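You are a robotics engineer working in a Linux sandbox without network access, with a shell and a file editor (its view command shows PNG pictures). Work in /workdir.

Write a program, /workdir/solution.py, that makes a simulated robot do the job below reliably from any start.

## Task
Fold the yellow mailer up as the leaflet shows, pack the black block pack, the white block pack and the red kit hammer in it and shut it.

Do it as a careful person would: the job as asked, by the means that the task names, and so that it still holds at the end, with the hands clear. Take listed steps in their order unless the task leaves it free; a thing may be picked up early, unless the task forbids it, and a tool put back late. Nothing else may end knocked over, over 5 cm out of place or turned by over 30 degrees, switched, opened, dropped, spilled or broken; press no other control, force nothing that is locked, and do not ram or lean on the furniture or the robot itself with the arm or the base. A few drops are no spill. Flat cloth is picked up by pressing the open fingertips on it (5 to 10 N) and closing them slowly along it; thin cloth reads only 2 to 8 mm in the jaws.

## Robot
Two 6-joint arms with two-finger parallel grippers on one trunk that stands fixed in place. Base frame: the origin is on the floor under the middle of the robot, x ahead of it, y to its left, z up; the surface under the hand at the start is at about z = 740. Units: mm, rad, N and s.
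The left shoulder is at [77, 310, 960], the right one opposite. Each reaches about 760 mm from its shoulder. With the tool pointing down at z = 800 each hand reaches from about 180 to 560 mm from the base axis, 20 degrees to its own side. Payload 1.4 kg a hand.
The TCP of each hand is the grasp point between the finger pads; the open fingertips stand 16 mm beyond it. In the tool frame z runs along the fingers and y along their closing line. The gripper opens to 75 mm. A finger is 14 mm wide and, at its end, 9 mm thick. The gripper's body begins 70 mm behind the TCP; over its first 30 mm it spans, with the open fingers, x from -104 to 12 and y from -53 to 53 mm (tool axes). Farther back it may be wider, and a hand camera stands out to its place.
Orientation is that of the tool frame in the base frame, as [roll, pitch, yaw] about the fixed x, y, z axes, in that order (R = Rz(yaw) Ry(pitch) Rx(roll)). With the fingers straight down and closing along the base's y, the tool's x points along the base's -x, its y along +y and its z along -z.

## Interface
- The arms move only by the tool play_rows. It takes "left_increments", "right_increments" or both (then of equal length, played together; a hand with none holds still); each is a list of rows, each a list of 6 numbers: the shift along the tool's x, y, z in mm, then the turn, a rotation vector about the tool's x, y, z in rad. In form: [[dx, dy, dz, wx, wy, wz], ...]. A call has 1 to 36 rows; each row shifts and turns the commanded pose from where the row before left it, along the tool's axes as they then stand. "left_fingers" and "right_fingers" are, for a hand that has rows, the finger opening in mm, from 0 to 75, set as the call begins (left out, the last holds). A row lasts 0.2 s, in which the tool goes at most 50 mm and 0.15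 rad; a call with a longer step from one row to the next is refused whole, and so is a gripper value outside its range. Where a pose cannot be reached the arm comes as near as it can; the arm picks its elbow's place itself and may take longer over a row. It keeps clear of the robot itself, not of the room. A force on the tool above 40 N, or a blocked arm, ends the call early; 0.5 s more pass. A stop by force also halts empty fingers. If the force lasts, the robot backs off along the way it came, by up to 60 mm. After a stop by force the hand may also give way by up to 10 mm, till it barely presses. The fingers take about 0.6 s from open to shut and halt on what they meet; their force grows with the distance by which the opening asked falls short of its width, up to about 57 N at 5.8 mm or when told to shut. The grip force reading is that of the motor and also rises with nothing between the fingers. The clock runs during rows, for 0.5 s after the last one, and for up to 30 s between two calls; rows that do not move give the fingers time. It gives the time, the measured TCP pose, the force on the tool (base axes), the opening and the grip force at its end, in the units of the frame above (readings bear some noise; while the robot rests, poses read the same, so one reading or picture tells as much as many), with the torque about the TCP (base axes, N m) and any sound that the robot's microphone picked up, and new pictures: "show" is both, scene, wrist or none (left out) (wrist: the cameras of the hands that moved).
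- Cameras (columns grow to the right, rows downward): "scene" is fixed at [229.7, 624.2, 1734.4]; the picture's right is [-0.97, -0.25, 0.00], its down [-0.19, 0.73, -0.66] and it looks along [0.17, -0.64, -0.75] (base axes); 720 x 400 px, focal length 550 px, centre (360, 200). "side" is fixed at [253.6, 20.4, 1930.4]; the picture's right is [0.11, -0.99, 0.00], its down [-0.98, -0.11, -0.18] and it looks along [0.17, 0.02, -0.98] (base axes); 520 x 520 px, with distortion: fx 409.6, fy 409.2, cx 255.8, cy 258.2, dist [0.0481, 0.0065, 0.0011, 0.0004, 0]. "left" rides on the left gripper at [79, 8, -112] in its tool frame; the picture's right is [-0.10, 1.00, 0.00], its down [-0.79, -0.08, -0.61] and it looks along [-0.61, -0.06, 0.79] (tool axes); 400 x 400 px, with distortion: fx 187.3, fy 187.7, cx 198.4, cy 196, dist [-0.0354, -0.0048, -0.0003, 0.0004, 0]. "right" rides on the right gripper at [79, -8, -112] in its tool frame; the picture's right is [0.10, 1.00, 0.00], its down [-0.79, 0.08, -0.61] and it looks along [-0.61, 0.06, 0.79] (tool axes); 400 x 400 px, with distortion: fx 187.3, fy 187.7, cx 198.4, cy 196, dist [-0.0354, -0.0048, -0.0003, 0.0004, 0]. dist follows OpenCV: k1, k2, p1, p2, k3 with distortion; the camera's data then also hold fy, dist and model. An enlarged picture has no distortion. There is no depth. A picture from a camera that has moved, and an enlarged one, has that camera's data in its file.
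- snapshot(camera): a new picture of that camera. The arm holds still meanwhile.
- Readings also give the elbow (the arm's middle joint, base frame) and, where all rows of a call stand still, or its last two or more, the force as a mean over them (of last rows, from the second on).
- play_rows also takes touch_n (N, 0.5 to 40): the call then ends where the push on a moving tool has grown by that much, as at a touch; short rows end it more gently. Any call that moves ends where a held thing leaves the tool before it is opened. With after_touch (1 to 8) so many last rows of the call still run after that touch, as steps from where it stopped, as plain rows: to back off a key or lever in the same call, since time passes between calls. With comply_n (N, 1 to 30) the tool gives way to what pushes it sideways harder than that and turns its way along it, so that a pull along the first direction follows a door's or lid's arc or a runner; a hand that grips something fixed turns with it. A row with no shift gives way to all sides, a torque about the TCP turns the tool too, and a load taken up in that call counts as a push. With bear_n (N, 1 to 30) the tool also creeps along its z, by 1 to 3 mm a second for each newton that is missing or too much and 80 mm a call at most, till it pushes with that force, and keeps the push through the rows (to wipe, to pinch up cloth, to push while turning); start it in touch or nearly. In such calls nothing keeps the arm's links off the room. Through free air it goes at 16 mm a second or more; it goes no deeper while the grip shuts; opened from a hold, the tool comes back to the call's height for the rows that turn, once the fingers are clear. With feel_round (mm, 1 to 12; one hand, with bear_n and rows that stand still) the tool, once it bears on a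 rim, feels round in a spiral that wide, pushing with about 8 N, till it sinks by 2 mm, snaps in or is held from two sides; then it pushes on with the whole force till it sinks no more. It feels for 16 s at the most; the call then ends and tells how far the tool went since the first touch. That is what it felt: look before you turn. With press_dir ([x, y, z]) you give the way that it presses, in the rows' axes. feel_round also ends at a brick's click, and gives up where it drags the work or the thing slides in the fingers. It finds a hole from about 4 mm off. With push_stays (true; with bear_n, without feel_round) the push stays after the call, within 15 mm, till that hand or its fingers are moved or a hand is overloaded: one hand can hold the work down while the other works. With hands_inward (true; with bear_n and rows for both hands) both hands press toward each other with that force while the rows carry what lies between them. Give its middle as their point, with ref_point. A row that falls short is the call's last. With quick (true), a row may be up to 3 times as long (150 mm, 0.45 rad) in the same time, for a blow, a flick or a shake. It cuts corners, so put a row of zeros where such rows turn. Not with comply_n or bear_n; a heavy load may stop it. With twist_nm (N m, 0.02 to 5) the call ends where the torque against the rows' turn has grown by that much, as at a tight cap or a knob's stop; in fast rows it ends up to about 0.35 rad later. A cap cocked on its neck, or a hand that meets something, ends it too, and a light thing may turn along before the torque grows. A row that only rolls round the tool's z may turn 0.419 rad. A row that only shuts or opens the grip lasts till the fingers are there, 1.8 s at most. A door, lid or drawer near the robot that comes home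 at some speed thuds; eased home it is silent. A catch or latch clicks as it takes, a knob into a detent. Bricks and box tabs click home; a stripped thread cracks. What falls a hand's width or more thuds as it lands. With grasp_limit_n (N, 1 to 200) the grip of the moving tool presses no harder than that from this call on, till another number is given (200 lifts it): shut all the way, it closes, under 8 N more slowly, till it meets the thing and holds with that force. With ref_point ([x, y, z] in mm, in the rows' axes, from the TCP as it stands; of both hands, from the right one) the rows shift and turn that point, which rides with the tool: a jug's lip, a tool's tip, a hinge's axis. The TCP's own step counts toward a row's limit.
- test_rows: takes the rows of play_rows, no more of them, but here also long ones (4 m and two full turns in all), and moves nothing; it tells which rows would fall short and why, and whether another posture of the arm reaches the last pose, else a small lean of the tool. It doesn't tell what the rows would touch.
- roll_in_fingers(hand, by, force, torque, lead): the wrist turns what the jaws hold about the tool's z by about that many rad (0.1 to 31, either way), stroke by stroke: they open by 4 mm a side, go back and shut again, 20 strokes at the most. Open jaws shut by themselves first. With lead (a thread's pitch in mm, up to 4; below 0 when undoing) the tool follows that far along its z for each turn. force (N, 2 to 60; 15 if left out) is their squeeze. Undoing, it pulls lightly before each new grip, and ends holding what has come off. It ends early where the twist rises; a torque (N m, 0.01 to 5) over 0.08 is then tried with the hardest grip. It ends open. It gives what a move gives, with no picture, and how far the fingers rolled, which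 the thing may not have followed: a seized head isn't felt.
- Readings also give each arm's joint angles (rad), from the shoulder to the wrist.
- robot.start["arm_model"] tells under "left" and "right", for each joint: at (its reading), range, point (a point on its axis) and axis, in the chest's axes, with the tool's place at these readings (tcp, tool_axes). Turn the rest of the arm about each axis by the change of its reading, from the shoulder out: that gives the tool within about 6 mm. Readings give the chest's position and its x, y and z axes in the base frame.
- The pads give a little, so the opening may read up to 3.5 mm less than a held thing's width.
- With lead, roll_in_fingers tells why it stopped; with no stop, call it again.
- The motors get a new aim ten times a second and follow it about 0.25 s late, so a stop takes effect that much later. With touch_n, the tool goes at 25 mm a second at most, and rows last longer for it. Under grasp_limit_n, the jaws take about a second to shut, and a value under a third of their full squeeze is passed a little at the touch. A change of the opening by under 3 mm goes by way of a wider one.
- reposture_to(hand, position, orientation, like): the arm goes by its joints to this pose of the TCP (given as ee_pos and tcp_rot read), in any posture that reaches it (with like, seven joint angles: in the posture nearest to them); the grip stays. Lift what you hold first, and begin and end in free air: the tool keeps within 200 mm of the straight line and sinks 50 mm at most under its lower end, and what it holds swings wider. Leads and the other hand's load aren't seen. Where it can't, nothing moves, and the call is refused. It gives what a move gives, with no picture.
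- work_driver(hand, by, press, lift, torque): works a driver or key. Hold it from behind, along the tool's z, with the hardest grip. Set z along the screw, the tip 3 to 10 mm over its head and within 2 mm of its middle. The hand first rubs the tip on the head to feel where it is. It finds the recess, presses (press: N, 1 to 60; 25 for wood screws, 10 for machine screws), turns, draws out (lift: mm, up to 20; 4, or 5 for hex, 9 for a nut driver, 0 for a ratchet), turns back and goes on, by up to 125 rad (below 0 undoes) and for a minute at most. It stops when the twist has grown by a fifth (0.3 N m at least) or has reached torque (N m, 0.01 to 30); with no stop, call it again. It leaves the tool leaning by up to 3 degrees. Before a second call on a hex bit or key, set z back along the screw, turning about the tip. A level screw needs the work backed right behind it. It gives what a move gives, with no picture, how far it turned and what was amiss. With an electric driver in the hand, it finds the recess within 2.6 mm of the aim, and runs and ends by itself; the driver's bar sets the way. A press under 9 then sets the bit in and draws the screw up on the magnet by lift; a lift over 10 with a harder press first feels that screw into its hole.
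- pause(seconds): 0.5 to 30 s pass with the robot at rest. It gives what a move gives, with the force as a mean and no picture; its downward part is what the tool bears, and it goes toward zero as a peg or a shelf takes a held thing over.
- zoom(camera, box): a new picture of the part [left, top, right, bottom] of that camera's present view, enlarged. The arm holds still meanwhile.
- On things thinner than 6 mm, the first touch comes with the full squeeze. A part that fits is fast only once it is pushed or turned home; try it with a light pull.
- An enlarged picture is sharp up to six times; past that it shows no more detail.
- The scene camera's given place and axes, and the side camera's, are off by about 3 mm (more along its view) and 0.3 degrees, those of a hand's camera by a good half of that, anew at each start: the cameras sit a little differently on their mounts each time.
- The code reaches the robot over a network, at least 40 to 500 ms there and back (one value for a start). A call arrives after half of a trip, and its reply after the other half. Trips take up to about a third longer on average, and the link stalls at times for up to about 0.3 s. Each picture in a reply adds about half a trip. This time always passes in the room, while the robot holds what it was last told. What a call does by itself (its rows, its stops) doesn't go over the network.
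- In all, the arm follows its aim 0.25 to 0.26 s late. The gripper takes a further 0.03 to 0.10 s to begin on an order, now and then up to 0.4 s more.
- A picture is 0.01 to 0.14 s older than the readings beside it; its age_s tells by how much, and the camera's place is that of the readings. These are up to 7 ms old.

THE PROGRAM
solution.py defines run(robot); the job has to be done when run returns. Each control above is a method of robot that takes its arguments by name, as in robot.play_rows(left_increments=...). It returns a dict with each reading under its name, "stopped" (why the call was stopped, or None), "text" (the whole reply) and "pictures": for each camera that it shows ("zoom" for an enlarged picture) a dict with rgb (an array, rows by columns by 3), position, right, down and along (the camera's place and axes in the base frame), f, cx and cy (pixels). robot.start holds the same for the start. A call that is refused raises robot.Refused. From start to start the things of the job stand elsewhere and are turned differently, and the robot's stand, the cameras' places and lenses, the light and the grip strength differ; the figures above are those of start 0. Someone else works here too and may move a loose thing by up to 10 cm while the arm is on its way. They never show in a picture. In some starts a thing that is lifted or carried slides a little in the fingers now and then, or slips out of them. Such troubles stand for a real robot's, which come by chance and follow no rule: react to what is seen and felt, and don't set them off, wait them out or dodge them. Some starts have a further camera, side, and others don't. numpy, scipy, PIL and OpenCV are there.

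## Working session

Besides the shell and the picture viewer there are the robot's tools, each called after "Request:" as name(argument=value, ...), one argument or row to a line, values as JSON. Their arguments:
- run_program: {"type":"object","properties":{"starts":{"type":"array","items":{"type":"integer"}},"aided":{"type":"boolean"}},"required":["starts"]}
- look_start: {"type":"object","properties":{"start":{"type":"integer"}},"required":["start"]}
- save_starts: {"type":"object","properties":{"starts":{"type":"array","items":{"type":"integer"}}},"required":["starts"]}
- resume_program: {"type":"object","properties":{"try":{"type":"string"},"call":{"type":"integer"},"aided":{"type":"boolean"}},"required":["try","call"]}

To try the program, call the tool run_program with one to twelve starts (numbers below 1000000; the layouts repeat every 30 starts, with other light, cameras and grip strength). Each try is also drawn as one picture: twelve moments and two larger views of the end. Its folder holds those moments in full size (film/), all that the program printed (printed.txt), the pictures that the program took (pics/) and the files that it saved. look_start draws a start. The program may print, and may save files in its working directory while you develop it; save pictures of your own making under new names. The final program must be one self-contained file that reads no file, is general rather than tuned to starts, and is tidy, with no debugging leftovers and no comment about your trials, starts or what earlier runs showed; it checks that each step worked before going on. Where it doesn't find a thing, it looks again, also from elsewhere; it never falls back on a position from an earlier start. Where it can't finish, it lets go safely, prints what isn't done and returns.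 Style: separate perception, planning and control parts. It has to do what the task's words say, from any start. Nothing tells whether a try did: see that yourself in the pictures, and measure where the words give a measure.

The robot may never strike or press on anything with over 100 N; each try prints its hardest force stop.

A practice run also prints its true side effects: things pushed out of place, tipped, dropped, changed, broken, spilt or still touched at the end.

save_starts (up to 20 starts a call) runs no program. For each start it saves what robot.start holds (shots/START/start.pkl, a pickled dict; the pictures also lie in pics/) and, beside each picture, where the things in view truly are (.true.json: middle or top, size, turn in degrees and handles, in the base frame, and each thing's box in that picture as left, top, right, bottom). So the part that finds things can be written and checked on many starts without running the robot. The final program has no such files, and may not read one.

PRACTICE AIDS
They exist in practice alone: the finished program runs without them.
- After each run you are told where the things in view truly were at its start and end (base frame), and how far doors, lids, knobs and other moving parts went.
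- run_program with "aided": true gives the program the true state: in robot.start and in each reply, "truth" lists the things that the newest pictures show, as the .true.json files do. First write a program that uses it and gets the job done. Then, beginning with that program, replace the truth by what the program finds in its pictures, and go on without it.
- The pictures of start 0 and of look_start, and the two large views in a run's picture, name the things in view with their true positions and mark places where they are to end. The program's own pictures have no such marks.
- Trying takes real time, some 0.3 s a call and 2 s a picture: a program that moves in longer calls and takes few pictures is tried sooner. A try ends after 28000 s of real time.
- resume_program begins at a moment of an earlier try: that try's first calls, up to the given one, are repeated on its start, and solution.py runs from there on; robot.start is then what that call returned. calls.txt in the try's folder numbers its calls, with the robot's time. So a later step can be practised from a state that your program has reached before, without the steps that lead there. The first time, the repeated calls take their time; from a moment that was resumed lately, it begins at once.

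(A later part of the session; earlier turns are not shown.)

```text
truly, at the start (base frame, mm): yellow mailer middle [404.0, -243.0, 741.0], turned -72.0 degrees; black block pack middle [417.0, 65.0, 756.0], turned -78.0 degrees; yellow mailer inside top [408.0, -242.0, 743.0], turned -72.0 degrees; white block pack middle [498.0, 90.0, 756.0], turned -74.0 degrees; red kit hammer middle [620.0, 128.0, 756.0], turned 17.0 degrees; black two-by-six brick middle [374.0, 441.0, 746.0], turned -91.0 degrees; black two-by-six brick middle [324.0, 438.0, 746.0], turned 92.0 degrees; yellow two-by-two brick middle [423.0, 453.0, 746.0], turned 95.0 degrees; yellow mailer front wall middle [308.0, -275.0, 741.0], turned to 0.0 degrees (shut 90.0, open 0.0); yellow mailer left front ear middle [266.0, -146.0, 741.0], turned to -0.0 degrees (shut 90.0, open 0.0); black two-by-four brick middle [426.0, 395.0, 746.0], turned 86.0 degrees; yellow mailer left outer wall middle [359.0, -106.0, 741.0], turned to 0.0 degrees (shut 90.0, open 0.0); black two-by-four brick middle [374.0, 364.0, 746.0], turned 88.0 degrees; white base plate middle [380.0, 579.0, 742.0], turned -88.0 degrees; black two-by-four brick middle [324.0, 362.0, 746.0], turned -90.0 degrees; yellow mailer left wall top middle [347.0, -69.0, 741.0], turned to 0.0 degrees (shut 90.0, open 0.0)
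truly, at the end (base frame, mm): yellow mailer middle [406.0, -100.0, 741.0], turned -92.0 degrees; black block pack middle [418.0, -136.0, 751.0], turned -1.0 degrees; yellow mailer inside top [410.0, -100.0, 743.0], turned -92.0 degrees; white block pack middle [416.0, -58.0, 751.0], turned -2.0 degrees; red kit hammer middle [411.0, -99.0, 768.0], turned -91.0 degrees; black two-by-four brick middle [324.0, 362.0, 746.0], turned -90.0 degrees; black two-by-four brick middle [374.0, 364.0, 746.0], turned 88.0 degrees; black two-by-six brick middle [324.0, 438.0, 746.0], turned 92.0 degrees; black two-by-four brick middle [420.0, 329.0, 746.0], turned -88.0 degrees; black two-by-six brick middle [374.0, 441.0, 746.0], turned -91.0 degrees; black two-by-four brick middle [426.0, 395.0, 746.0], turned 86.0 degrees; yellow two-by-two brick middle [423.0, 453.0, 746.0], turned 95.0 degrees; white base plate middle [380.0, 579.0, 742.0], turned -88.0 degrees; folded yellow t-shirt middle [420.0, -755.0, 771.0], turned -89.0 degrees; yellow mailer right wall top middle [403.0, -205.0, 813.0], turned to 80.5 degrees (shut 90.0, open 0.0); folded yellow t-shirt middle [430.0, -751.0, 750.0], turned -91.0 degrees
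truly, parts that move: yellow mailer front wall turns from 90 (shut) to 0 (open) degrees: 0 at the start, 0 to 148.6 on the way, 89.2 at the end; yellow mailer left front ear turns from 90 (shut) to 0 (open) degrees: -0 at the start, -28.9 to 155.5 on the way, 89.6 at the end; yellow mailer left outer wall turns from 90 (shut) to 0 (open) degrees: 0 at the start, 0 to 90.4 on the way, 89.7 at the end; yellow mailer left wall top turns from 90 (shut) to 0 (open) degrees: 0 at the start, -0.1 to 99.3 on the way, 81.1 at the end; yellow mailer right front ear turns from 90 (shut) to 0 (open) degrees: -0 at the start, -28.9 to 140.2 on the way, 89.6 at the end; yellow mailer right wall top turns from 90 (shut) to 0 (open) degrees: 0 at the start, -0.1 to 99.3 on the way, 80.5 at the end; yellow mailer right inner wall turns from 90 (shut) to 0 (open) degrees: 0 at the start, 0 to 110.2 on the way, 98.9 at the end; yellow mailer right outer wall turns from 90 (shut) to 0 (open) degrees: 0 at the start, -1.3 to 90.3 on the way, 89.7 at the end

start 68: the program ran to its end; ended at 470 s after 197 calls; force stops 1, the hardest at 40 N; side effects: none; picture: runs/094_start68/film.png
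truly, at the start (base frame, mm): yellow mailer middle [317.0, -217.0, 741.0], turned -80.0 degrees; black block pack middle [452.0, 41.0, 756.0], turned -14.0 degrees; yellow mailer inside top [321.0, -216.0, 743.0], turned -80.0 degrees; white block pack middle [465.0, 124.0, 756.0], turned -11.0 degrees; red kit hammer middle [485.0, 251.0, 756.0], turned 81.0 degrees; yellow mailer back wall middle [418.0, -199.0, 741.0], turned to -0.0 degrees (shut 90.0, open 0.0); yellow mailer left back ear middle [393.0, -66.0, 741.0], turned to 0.0 degrees (shut 90.0, open 0.0); yellow mailer lid middle [517.0, -182.0, 741.0], turned to 0.0 degrees (shut 90.0, open 0.0); yellow mailer left inner wall middle [279.0, 1.0, 741.0], turned to 0.0 degrees (shut 90.0, open 0.0); yellow mailer left outer wall middle [292.0, -75.0, 741.0], turned to 0.0 degrees (shut 90.0, open 0.0); yellow mailer right back ear middle [440.0, -332.0, 741.0], turned to 0.0 degrees (shut 90.0, open 0.0); yellow mailer left wall top middle [285.0, -37.0, 741.0], turned to 0.0 degrees (shut 90.0, open 0.0); yellow mailer front wall middle [217.0, -234.0, 741.0], turned to 0.0 degrees (shut 90.0, open 0.0); yellow mailer left lid wing middle [496.0, -60.0, 741.0], turned to 0.0 degrees (shut 90.0, open 0.0); yellow mailer right outer wall middle [342.0, -359.0, 741.0], turned to 0.0 degrees (shut 90.0, open 0.0); yellow mailer right lid wing middle [539.0, -303.0, 741.0], turned to 0.0 degrees (shut 90.0, open 0.0)
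truly, at the end (base frame, mm): yellow mailer middle [413.0, -196.0, 742.0], turned -62.0 degrees; black block pack middle [452.0, 41.0, 756.0], turned -14.0 degrees; yellow mailer inside top [417.0, -195.0, 743.0], turned -62.0 degrees; white block pack middle [465.0, 125.0, 756.0], turned -11.0 degrees; red kit hammer middle [485.0, 251.0, 756.0], turned 81.0 degrees; black two-by-four brick middle [326.0, 395.0, 746.0], turned 86.0 degrees; black two-by-six brick middle [274.0, 441.0, 746.0], turned -91.0 degrees; yellow two-by-two brick middle [323.0, 453.0, 746.0], turned 95.0 degrees; yellow mailer right front ear middle [386.0, -363.0, 742.0], turned to 0.9 degrees (shut 90.0, open 0.0); yellow mailer right inner wall middle [515.0, -393.0, 742.0], turned to -0.0 degrees (shut 90.0, open 0.0); yellow mailer right wall top middle [498.0, -359.0, 742.0], turned to 0.0 degrees (shut 90.0, open 0.0); white base plate middle [280.0, 579.0, 742.0], turned -88.0 degrees; yellow mailer right outer wall middle [480.0, -324.0, 742.0], turned to 0.0 degrees (shut 90.0, open 0.0); folded yellow t-shirt middle [320.0, -755.0, 771.0], turned -89.0 degrees; folded yellow t-shirt middle [330.0, -751.0, 750.0], turned -91.0 degrees; yellow mailer front wall middle [323.0, -243.0, 742.0], turned to -0.0 degrees (shut 90.0, open 0.0)
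truly, parts that move: yellow mailer back wall turns from 90 (shut) to 0 (open) degrees: -0 at the start, -0.4 to 84.5 on the way, 27.8 at the end; yellow mailer left back ear turns from 90 (shut) to 0 (open) degrees: 0 at the start, 0 to 66.9 on the way, 39 at the end; yellow mailer lid turns from 90 (shut) to 0 (open) degrees: 0 at the start, -1 to 0.4 on the way, -1 at the end; yellow mailer left inner wall turns from 90 (shut) to 0 (open) degrees: 0 at the start, 0 to 0 on the way, 0 at the end; yellow mailer left outer wall turns from 90 (shut) to 0 (open) degrees: 0 at the start, 0 to 0.5 on the way, 0 at the end; yellow mailer right back ear turns from 90 (shut) to 0 (open) degrees: 0 at the start, 0 to 0.1 on the way, 0.1 at the end; yellow mailer left wall top turns from 90 (shut) to 0 (open) degrees: 0 at the start, 0 to 0 on the way, -0 at the end; yellow mailer front wall turns from 90 (shut) to 0 (open) degrees: 0 at the start, -0.2 to 1.3 on the way, -0 at the end
Trouble: the fingers have missed the edge of the front
Trouble: the fingers have missed the edge of the front
Trouble: stopped in row 1 (right hand): the force on the tool passed its limit at 40 N (the readings are from after the stop); the commanded pose is now the measured one
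Trouble: the fingers have missed the edge of the front

start 71: the program ran to its end; ended at 1335 s after 516 calls; force stops 0; side effects: none; picture: runs/094_start71/film.png
truly, at the start (base frame, mm): yellow mailer middle [396.0, -294.0, 741.0], turned -98.0 degrees; black block pack middle [385.0, 68.0, 756.0], turned -93.0 degrees; yellow mailer inside top [400.0, -294.0, 743.0], turned -98.0 degrees; white block pack middle [470.0, 71.0, 756.0], turned -89.0 degrees; red kit hammer middle [598.0, 76.0, 756.0], turned 2.0 degrees; black two-by-six brick middle [324.0, 388.0, 746.0], turned 92.0 degrees; black two-by-six brick middle [374.0, 391.0, 746.0], turned -91.0 degrees; yellow mailer left front ear middle [314.0, -147.0, 741.0], turned to -0.0 degrees (shut 90.0, open 0.0); yellow mailer front wall middle [295.0, -280.0, 741.0], turned to 0.0 degrees (shut 90.0, open 0.0); black two-by-four brick middle [324.0, 312.0, 746.0], turned -90.0 degrees; yellow mailer left outer wall middle [415.0, -151.0, 741.0], turned to 0.0 degrees (shut 90.0, open 0.0); black two-by-four brick middle [374.0, 314.0, 746.0], turned 88.0 degrees; yellow two-by-two brick middle [423.0, 403.0, 746.0], turned 95.0 degrees; yellow mailer left wall top middle [420.0, -113.0, 741.0], turned to 0.0 degrees (shut 90.0, open 0.0); white base plate middle [380.0, 529.0, 742.0], turned -88.0 degrees; black two-by-four brick middle [426.0, 345.0, 746.0], turned 86.0 degrees
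truly, at the end (base frame, mm): yellow mailer middle [442.0, -113.0, 741.0], turned -110.0 degrees; black two-by-six brick middle [324.0, 388.0, 746.0], turned 92.0 degrees; black two-by-four brick middle [324.0, 312.0, 746.0], turned -90.0 degrees; black two-by-six brick middle [374.0, 391.0, 746.0], turned -91.0 degrees; black two-by-four brick middle [374.0, 314.0, 746.0], turned 88.0 degrees; black two-by-four brick middle [426.0, 345.0, 746.0], turned 86.0 degrees; yellow two-by-two brick middle [423.0, 403.0, 746.0], turned 95.0 degrees; black two-by-four brick middle [420.0, 279.0, 746.0], turned -88.0 degrees; white base plate middle [380.0, 529.0, 742.0], turned -88.0 degrees; yellow mailer right wall top middle [407.0, -212.0, 813.0], turned to 82.9 degrees (shut 90.0, open 0.0); yellow mailer right outer wall middle [405.0, -215.0, 777.0], turned to 89.7 degrees (shut 90.0, open 0.0); yellow mailer right inner wall middle [408.0, -208.0, 778.0], turned to 96.5 degrees (shut 90.0, open 0.0); yellow mailer right lid wing middle [410.0, -203.0, 785.0], turned to 93.1 degrees (shut 90.0, open 0.0); folded yellow t-shirt middle [420.0, -805.0, 771.0], turned -89.0 degrees; folded yellow t-shirt middle [430.0, -801.0, 750.0], turned -91.0 degrees; order board middle [511.0, 82.0, 744.0], turned -92.0 degrees
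truly, parts that move: yellow mailer left front ear turns from 90 (shut) to 0 (open) degrees: -0 at the start, -29.5 to 154.1 on the way, 89.6 at the end; yellow mailer front wall turns from 90 (shut) to 0 (open) degrees: 0 at the start, 0 to 148.7 on the way, 89.2 at the end; yellow mailer left outer wall turns from 90 (shut) to 0 (open) degrees: 0 at the start, 0 to 90.4 on the way, 89.7 at the end; yellow mailer left wall top turns from 90 (shut) to 0 (open) degrees: 0 at the start, 0 to 99.5 on the way, 80.6 at the end; yellow mailer right wall top turns from 90 (shut) to 0 (open) degrees: 0 at the start, -0.1 to 99.5 on the way, 82.9 at the end; yellow mailer right outer wall turns from 90 (shut) to 0 (open) degrees: 0 at the start, -2.6 to 90.3 on the way, 89.7 at the end; yellow mailer right inner wall turns from 90 (shut) to 0 (open) degrees: 0 at the start, 0 to 112.2 on the way, 96.5 at the end; yellow mailer right front ear turns from 90 (shut) to 0 (open) degrees: -0 at the start, -29.5 to 138 on the way, 89.6 at the end

start 74: the program ran to its end; ended at 677 s after 273 calls; force stops 0; side effects: none; picture: runs/094_start74/film.png
truly, at the start (base frame, mm): yellow mailer middle [405.0, -179.0, 741.0], turned -104.0 degrees; black block pack middle [580.0, 197.0, 756.0], turned 95.0 degrees; yellow mailer inside top [409.0, -180.0, 743.0], turned -104.0 degrees; white block pack middle [496.0, 182.0, 756.0], turned 98.0 degrees; red kit hammer middle [370.0, 160.0, 756.0], turned -170.0 degrees; yellow mailer front wall middle [307.0, -154.0, 741.0], turned to 0.0 degrees (shut 90.0, open 0.0); yellow mailer left front ear middle [341.0, -24.0, 741.0], turned to -0.0 degrees (shut 90.0, open 0.0); black two-by-six brick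 middle [324.0, 488.0, 746.0], turned 92.0 degrees; black two-by-four brick middle [324.0, 412.0, 746.0], turned -90.0 degrees; yellow mailer left outer wall middle [441.0, -40.0, 741.0], turned to 0.0 degrees (shut 90.0, open 0.0); yellow mailer right front ear middle [274.0, -285.0, 741.0], turned to -0.0 degrees (shut 90.0, open 0.0); black two-by-six brick middle [374.0, 491.0, 746.0], turned -91.0 degrees; black two-by-four brick middle [374.0, 414.0, 746.0], turned 88.0 degrees; yellow mailer left wall top middle [451.0, -2.0, 741.0], turned to 0.0 degrees (shut 90.0, open 0.0); black two-by-four brick middle [426.0, 445.0, 746.0], turned 86.0 degrees; yellow mailer right outer wall middle [370.0, -319.0, 741.0], turned to 0.0 degrees (shut 90.0, open 0.0)
truly, at the end (base frame, mm): yellow mailer middle [504.0, -179.0, 742.0], turned -50.0 degrees; black block pack middle [580.0, 197.0, 756.0], turned 95.0 degrees; yellow mailer inside top [507.0, -177.0, 743.0], turned -50.0 degrees; white block pack middle [496.0, 182.0, 756.0], turned 98.0 degrees; red kit hammer middle [370.0, 160.0, 756.0], turned -170.0 degrees; black two-by-four brick middle [324.0, 412.0, 746.0], turned -90.0 degrees; black two-by-four brick middle [374.0, 414.0, 746.0], turned 88.0 degrees; black two-by-four brick middle [420.0, 379.0, 746.0], turned -88.0 degrees; black two-by-four brick middle [426.0, 445.0, 746.0], turned 86.0 degrees; black two-by-six brick middle [324.0, 488.0, 746.0], turned 92.0 degrees; black two-by-six brick middle [374.0, 491.0, 746.0], turned -91.0 degrees; yellow two-by-two brick middle [423.0, 503.0, 746.0], turned 95.0 degrees; folded yellow t-shirt middle [420.0, -705.0, 771.0], turned -89.0 degrees; folded yellow t-shirt middle [430.0, -701.0, 750.0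], turned -91.0 degrees; order board middle [457.0, 175.0, 744.0], turned 100.0 degrees; yellow mailer right front ear middle [515.0, -346.0, 753.0], turned to 0.1 degrees (shut 90.0, open 0.0)
truly, parts that move: yellow mailer front wall turns from 90 (shut) to 0 (open) degrees: 0 at the start, -0.2 to 41.4 on the way, 19.3 at the end; yellow mailer left front ear turns from 90 (shut) to 0 (open) degrees: -0 at the start, -0 to 0.1 on the way, 0.1 at the end; yellow mailer left outer wall turns from 90 (shut) to 0 (open) degrees: 0 at the start, 0 to 0.2 on the way, 0 at the end; yellow mailer right front ear turns from 90 (shut) to 0 (open) degrees: -0 at the start, -0 to 0.1 on the way, 0.1 at the end; yellow mailer left wall top turns from 90 (shut) to 0 (open) degrees: 0 at the start, 0 to 0 on the way, -0 at the end; yellow mailer right outer wall turns from 90 (shut) to 0 (open) degrees: 0 at the start, 0 to 0.3 on the way, 0.1 at the end; yellow mailer right inner wall turns from 90 (shut) to 0 (open) degrees: 0 at the start, -0.1 to 0 on the way, -0.1 at the end; yellow mailer right wall top turns from 90 (shut) to 0 (open) degrees: 0 at the start, -0.1 to 0.1 on the way, -0.1 at the end
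Trouble: the fingers have missed the edge of the front
Trouble: stopped in row 6 (right hand): the held thing left the tool; the commanded pose is now the measured one
Trouble: stopped in row 3 (right hand): the held thing left the tool; the commanded pose is now the measured one
Trouble: stopped in row 4 (right hand): the held thing left the tool; the commanded pose is now the measured one
Trouble: stopped in row 3 (right hand): the held thing left the tool; the commanded pose is now the measured one
Trouble: stopped in row 4 (right hand): the held thing left the tool; the commanded pose is now the measured one

start 77: the program ran to its end; ended at 1204 s after 467 calls; force stops 0; side effects: none; picture: runs/094_start77/film.png
truly, at the start (base frame, mm): yellow mailer middle [353.0, -228.0, 741.0], turned -80.0 degrees; black block pack middle [583.0, 320.0, 756.0], turned 162.0 degrees; yellow mailer inside top [357.0, -228.0, 743.0], turned -80.0 degrees; white block pack middle [565.0, 237.0, 756.0], turned 166.0 degrees; red kit hammer middle [537.0, 112.0, 756.0], turned -103.0 degrees; black two-by-six brick middle [324.0, 491.0, 746.0], turned -91.0 degrees; yellow two-by-two brick middle [373.0, 503.0, 746.0], turned 95.0 degrees; black two-by-six brick middle [274.0, 488.0, 746.0], turned 92.0 degrees; black two-by-four brick middle [376.0, 445.0, 746.0], turned 86.0 degrees; yellow mailer left outer wall middle [327.0, -87.0, 741.0], turned to 0.0 degrees (shut 90.0, open 0.0); black two-by-four brick middle [324.0, 414.0, 746.0], turned 88.0 degrees; yellow mailer back wall middle [453.0, -210.0, 741.0], turned to -0.0 degrees (shut 90.0, open 0.0); black two-by-four brick middle [274.0, 412.0, 746.0], turned -90.0 degrees; white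 base plate middle [330.0, 629.0, 742.0], turned -88.0 degrees; yellow mailer left back ear middle [428.0, -78.0, 741.0], turned to 0.0 degrees (shut 90.0, open 0.0); yellow mailer front wall middle [252.0, -246.0, 741.0], turned to 0.0 degrees (shut 90.0, open 0.0)
truly, at the end (base frame, mm): yellow mailer middle [398.0, -91.0, 741.0], turned -92.0 degrees; black block pack middle [398.0, -125.0, 751.0], turned 178.0 degrees; yellow mailer inside top [402.0, -91.0, 743.0], turned -92.0 degrees; white block pack middle [404.0, -51.0, 751.0], turned 178.0 degrees; red kit hammer middle [398.0, -90.0, 768.0], turned -91.0 degrees; black two-by-four brick middle [370.0, 379.0, 746.0], turned -88.0 degrees; black two-by-four brick middle [324.0, 414.0, 746.0], turned 88.0 degrees; black two-by-four brick middle [274.0, 412.0, 746.0], turned -90.0 degrees; black two-by-four brick middle [376.0, 445.0, 746.0], turned 86.0 degrees; black two-by-six brick middle [324.0, 491.0, 746.0], turned -91.0 degrees; black two-by-six brick middle [274.0, 488.0, 746.0], turned 92.0 degrees; yellow two-by-two brick middle [373.0, 503.0, 746.0], turned 95.0 degrees; folded yellow t-shirt middle [370.0, -705.0, 771.0], turned -89.0 degrees; folded yellow t-shirt middle [380.0, -701.0, 750.0], turned -91.0 degrees; yellow mailer right wall top middle [395.0, -196.0, 813.0], turned to 80.5 degrees (shut 90.0, open 0.0); yellow mailer right outer wall middle [395.0, -200.0, 777.0], turned to 89.7 degrees (shut 90.0, open 0.0)
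truly, parts that move: yellow mailer left outer wall turns from 90 (shut) to 0 (open) degrees: 0 at the start, 0 to 90.4 on the way, 89.7 at the end; yellow mailer back wall turns from 90 (shut) to 0 (open) degrees: -0 at the start, -0.1 to 151.7 on the way, 91.1 at the end; yellow mailer left back ear turns from 90 (shut) to 0 (open) degrees: 0 at the start, -43.1 to 141.9 on the way, 89.6 at the end; yellow mailer front wall turns from 90 (shut) to 0 (open) degrees: 0 at the start, 0 to 148.6 on the way, 89.2 at the end; yellow mailer right inner wall turns from 90 (shut) to 0 (open) degrees: 0 at the start, 0 to 110.6 on the way, 98.9 at the end; yellow mailer right wall top turns from 90 (shut) to 0 (open) degrees: 0 at the start, -0.1 to 99.6 on the way, 80.5 at the end; yellow mailer right front ear turns from 90 (shut) to 0 (open) degrees: -0 at the start, -29 to 137 on the way, 89.6 at the end; yellow mailer right outer wall turns from 90 (shut) to 0 (open) degrees: 0 at the start, -1.1 to 90.3 on the way, 89.7 at the end

start 79: the program ran to its end; ended at 1480 s after 572 calls; force stops 0; side effects: none; picture: runs/094_start79/film.png
truly, at the start (base frame, mm): yellow mailer middle [343.0, -207.0, 741.0], turned -74.0 degrees; black block pack middle [531.0, 364.0, 756.0], turned 160.0 degrees; yellow mailer inside top [346.0, -205.0, 743.0], turned -74.0 degrees; white block pack middle [509.0, 282.0, 756.0], turned 163.0 degrees; red kit hammer middle [476.0, 158.0, 756.0], turned -105.0 degrees; yellow mailer left outer wall middle [303.0, -68.0, 741.0], turned to 0.0 degrees (shut 90.0, open 0.0); yellow mailer left wall top middle [292.0, -31.0, 741.0], turned to 0.0 degrees (shut 90.0, open 0.0); yellow mailer left front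 ear middle [208.0, -105.0, 741.0], turned to -0.0 degrees (shut 90.0, open 0.0); yellow mailer left inner wall middle [281.0, 6.0, 741.0], turned to 0.0 degrees (shut 90.0, open 0.0); order board middle [498.0, 243.0, 744.0], turned 165.0 degrees; yellow mailer left back ear middle [402.0, -49.0, 741.0], turned to 0.0 degrees (shut 90.0, open 0.0); yellow mailer front wall middle [245.0, -235.0, 741.0], turned to 0.0 degrees (shut 90.0, open 0.0); yellow mailer back wall middle [441.0, -178.0, 741.0], turned to -0.0 degrees (shut 90.0, open 0.0); black two-by-four brick middle [320.0, 429.0, 746.0], turned -88.0 degrees; yellow mailer left lid wing middle [503.0, -31.0, 741.0], turned to 0.0 degrees (shut 90.0, open 0.0); black two-by-four brick middle [274.0, 464.0, 746.0], turned 88.0 degrees
truly, at the end (base frame, mm): yellow mailer middle [393.0, -95.0, 741.0], turned -92.0 degrees; black block pack middle [399.0, -130.0, 751.0], turned 179.0 degrees; yellow mailer inside top [397.0, -95.0, 743.0], turned -92.0 degrees; white block pack middle [403.0, -58.0, 751.0], turned 177.0 degrees; red kit hammer middle [400.0, -91.0, 768.0], turned 88.0 degrees; black two-by-four brick middle [320.0, 429.0, 746.0], turned -88.0 degrees; folded yellow t-shirt middle [320.0, -655.0, 771.0], turned -89.0 degrees; black two-by-four brick middle [274.0, 464.0, 746.0], turned 88.0 degrees; folded yellow t-shirt middle [330.0, -651.0, 750.0], turned -91.0 degrees; black two-by-four brick middle [325.0, 495.0, 746.0], turned 86.0 degrees; black two-by-four brick middle [223.0, 462.0, 746.0], turned -90.0 degrees; black two-by-six brick middle [274.0, 541.0, 746.0], turned -91.0 degrees; order board middle [498.0, 243.0, 744.0], turned 165.0 degrees; black two-by-six brick middle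 [224.0, 538.0, 746.0], turned 92.0 degrees; yellow mailer right wall top middle [389.0, -200.0, 813.0], turned to 80.7 degrees (shut 90.0, open 0.0); crumpled yellow t-shirt middle [589.0, -637.0, 773.0]
truly, parts that move: yellow mailer left outer wall turns from 90 (shut) to 0 (open) degrees: 0 at the start, 0 to 90.4 on the way, 89.7 at the end; yellow mailer left wall top turns from 90 (shut) to 0 (open) degrees: 0 at the start, 0 to 99.3 on the way, 82.8 at the end; yellow mailer left front ear turns from 90 (shut) to 0 (open) degrees: -0 at the start, -29.8 to 157.9 on the way, 89.6 at the end; yellow mailer left inner wall turns from 90 (shut) to 0 (open) degrees: 0 at the start, -0.1 to 110.7 on the way, 96.5 at the end; yellow mailer left back ear turns from 90 (shut) to 0 (open) degrees: 0 at the start, -44.1 to 144.6 on the way, 89.6 at the end; yellow mailer front wall turns from 90 (shut) to 0 (open) degrees: 0 at the start, -0.3 to 148.8 on the way, 89.2 at the end; yellow mailer back wall turns from 90 (shut) to 0 (open) degrees: -0 at the start, -0.2 to 152.2 on the way, 91.1 at the end; yellow mailer left lid wing turns from 90 (shut) to 0 (open) degrees: 0 at the start, 0 to 172 on the way, 93 at the end
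Trouble: the fingers have missed the edge of the front
Trouble: the fingers have missed the edge of the front
Trouble: the left fingers do not hold what they should
```

```bash
cd /workdir/dev; ls; wc -l p*.py; cat lg.sh; ls /workdir | head -30; ls -d /workdir/*/094* 2>/dev/null
```

```text
__pycache__
base0.py
calib1.pkl
calib1.py
calib2.py
calib3.py
cam.py
geo.py
lg.sh
mk.sh
mock.py
mocks.sh
mont.py
old
p0_geometry.py
p1_card.py
p2_sight.py
p3_things.py
p4_room.py
p5_moves.py
p6_arms.py
p7_bench.py
p8_job.py
p9_run.py
planx.py
show.sh
sub.py
x_dev.py
x_exp.py
   274 p0_geometry.py
    94 p1_card.py
   378 p2_sight.py
   150 p3_things.py
   283 p4_room.py
   552 p5_moves.py
   150 p6_arms.py
   185 p7_bench.py
   414 p8_job.py
    12 p9_run.py
    33 planx.py
  2525 total
#!/bin/bash
# lg.sh run_start from-stage to-stage
sed -n "/^== $2 /,/^== ${3:-99} /p" /workdir/runs/$1/log.txt | grep -v '^    [0-9]* \(over\|away\|let go\|open\|off\) [^=]*$' | sed -E 's/ +/ /g; s/\[ /[/g; s/ [0-9]deg//; s/ [0-9.]+s$//; s/; the commanded pose.*//' | cut -c1-${4:-150}
dev
dev_091
pics
runs
shots
solution.py
start0
/workdir/runs/094_start60
/workdir/runs/094_start61
/workdir/runs/094_start63
/workdir/runs/094_start64
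/workdir/runs/094_start65
/workdir/runs/094_start66
/workdir/runs/094_start67
/workdir/runs/094_start68
/workdir/runs/094_start71
/workdir/runs/094_start74
/workdir/runs/094_start77
/workdir/runs/094_start79
```

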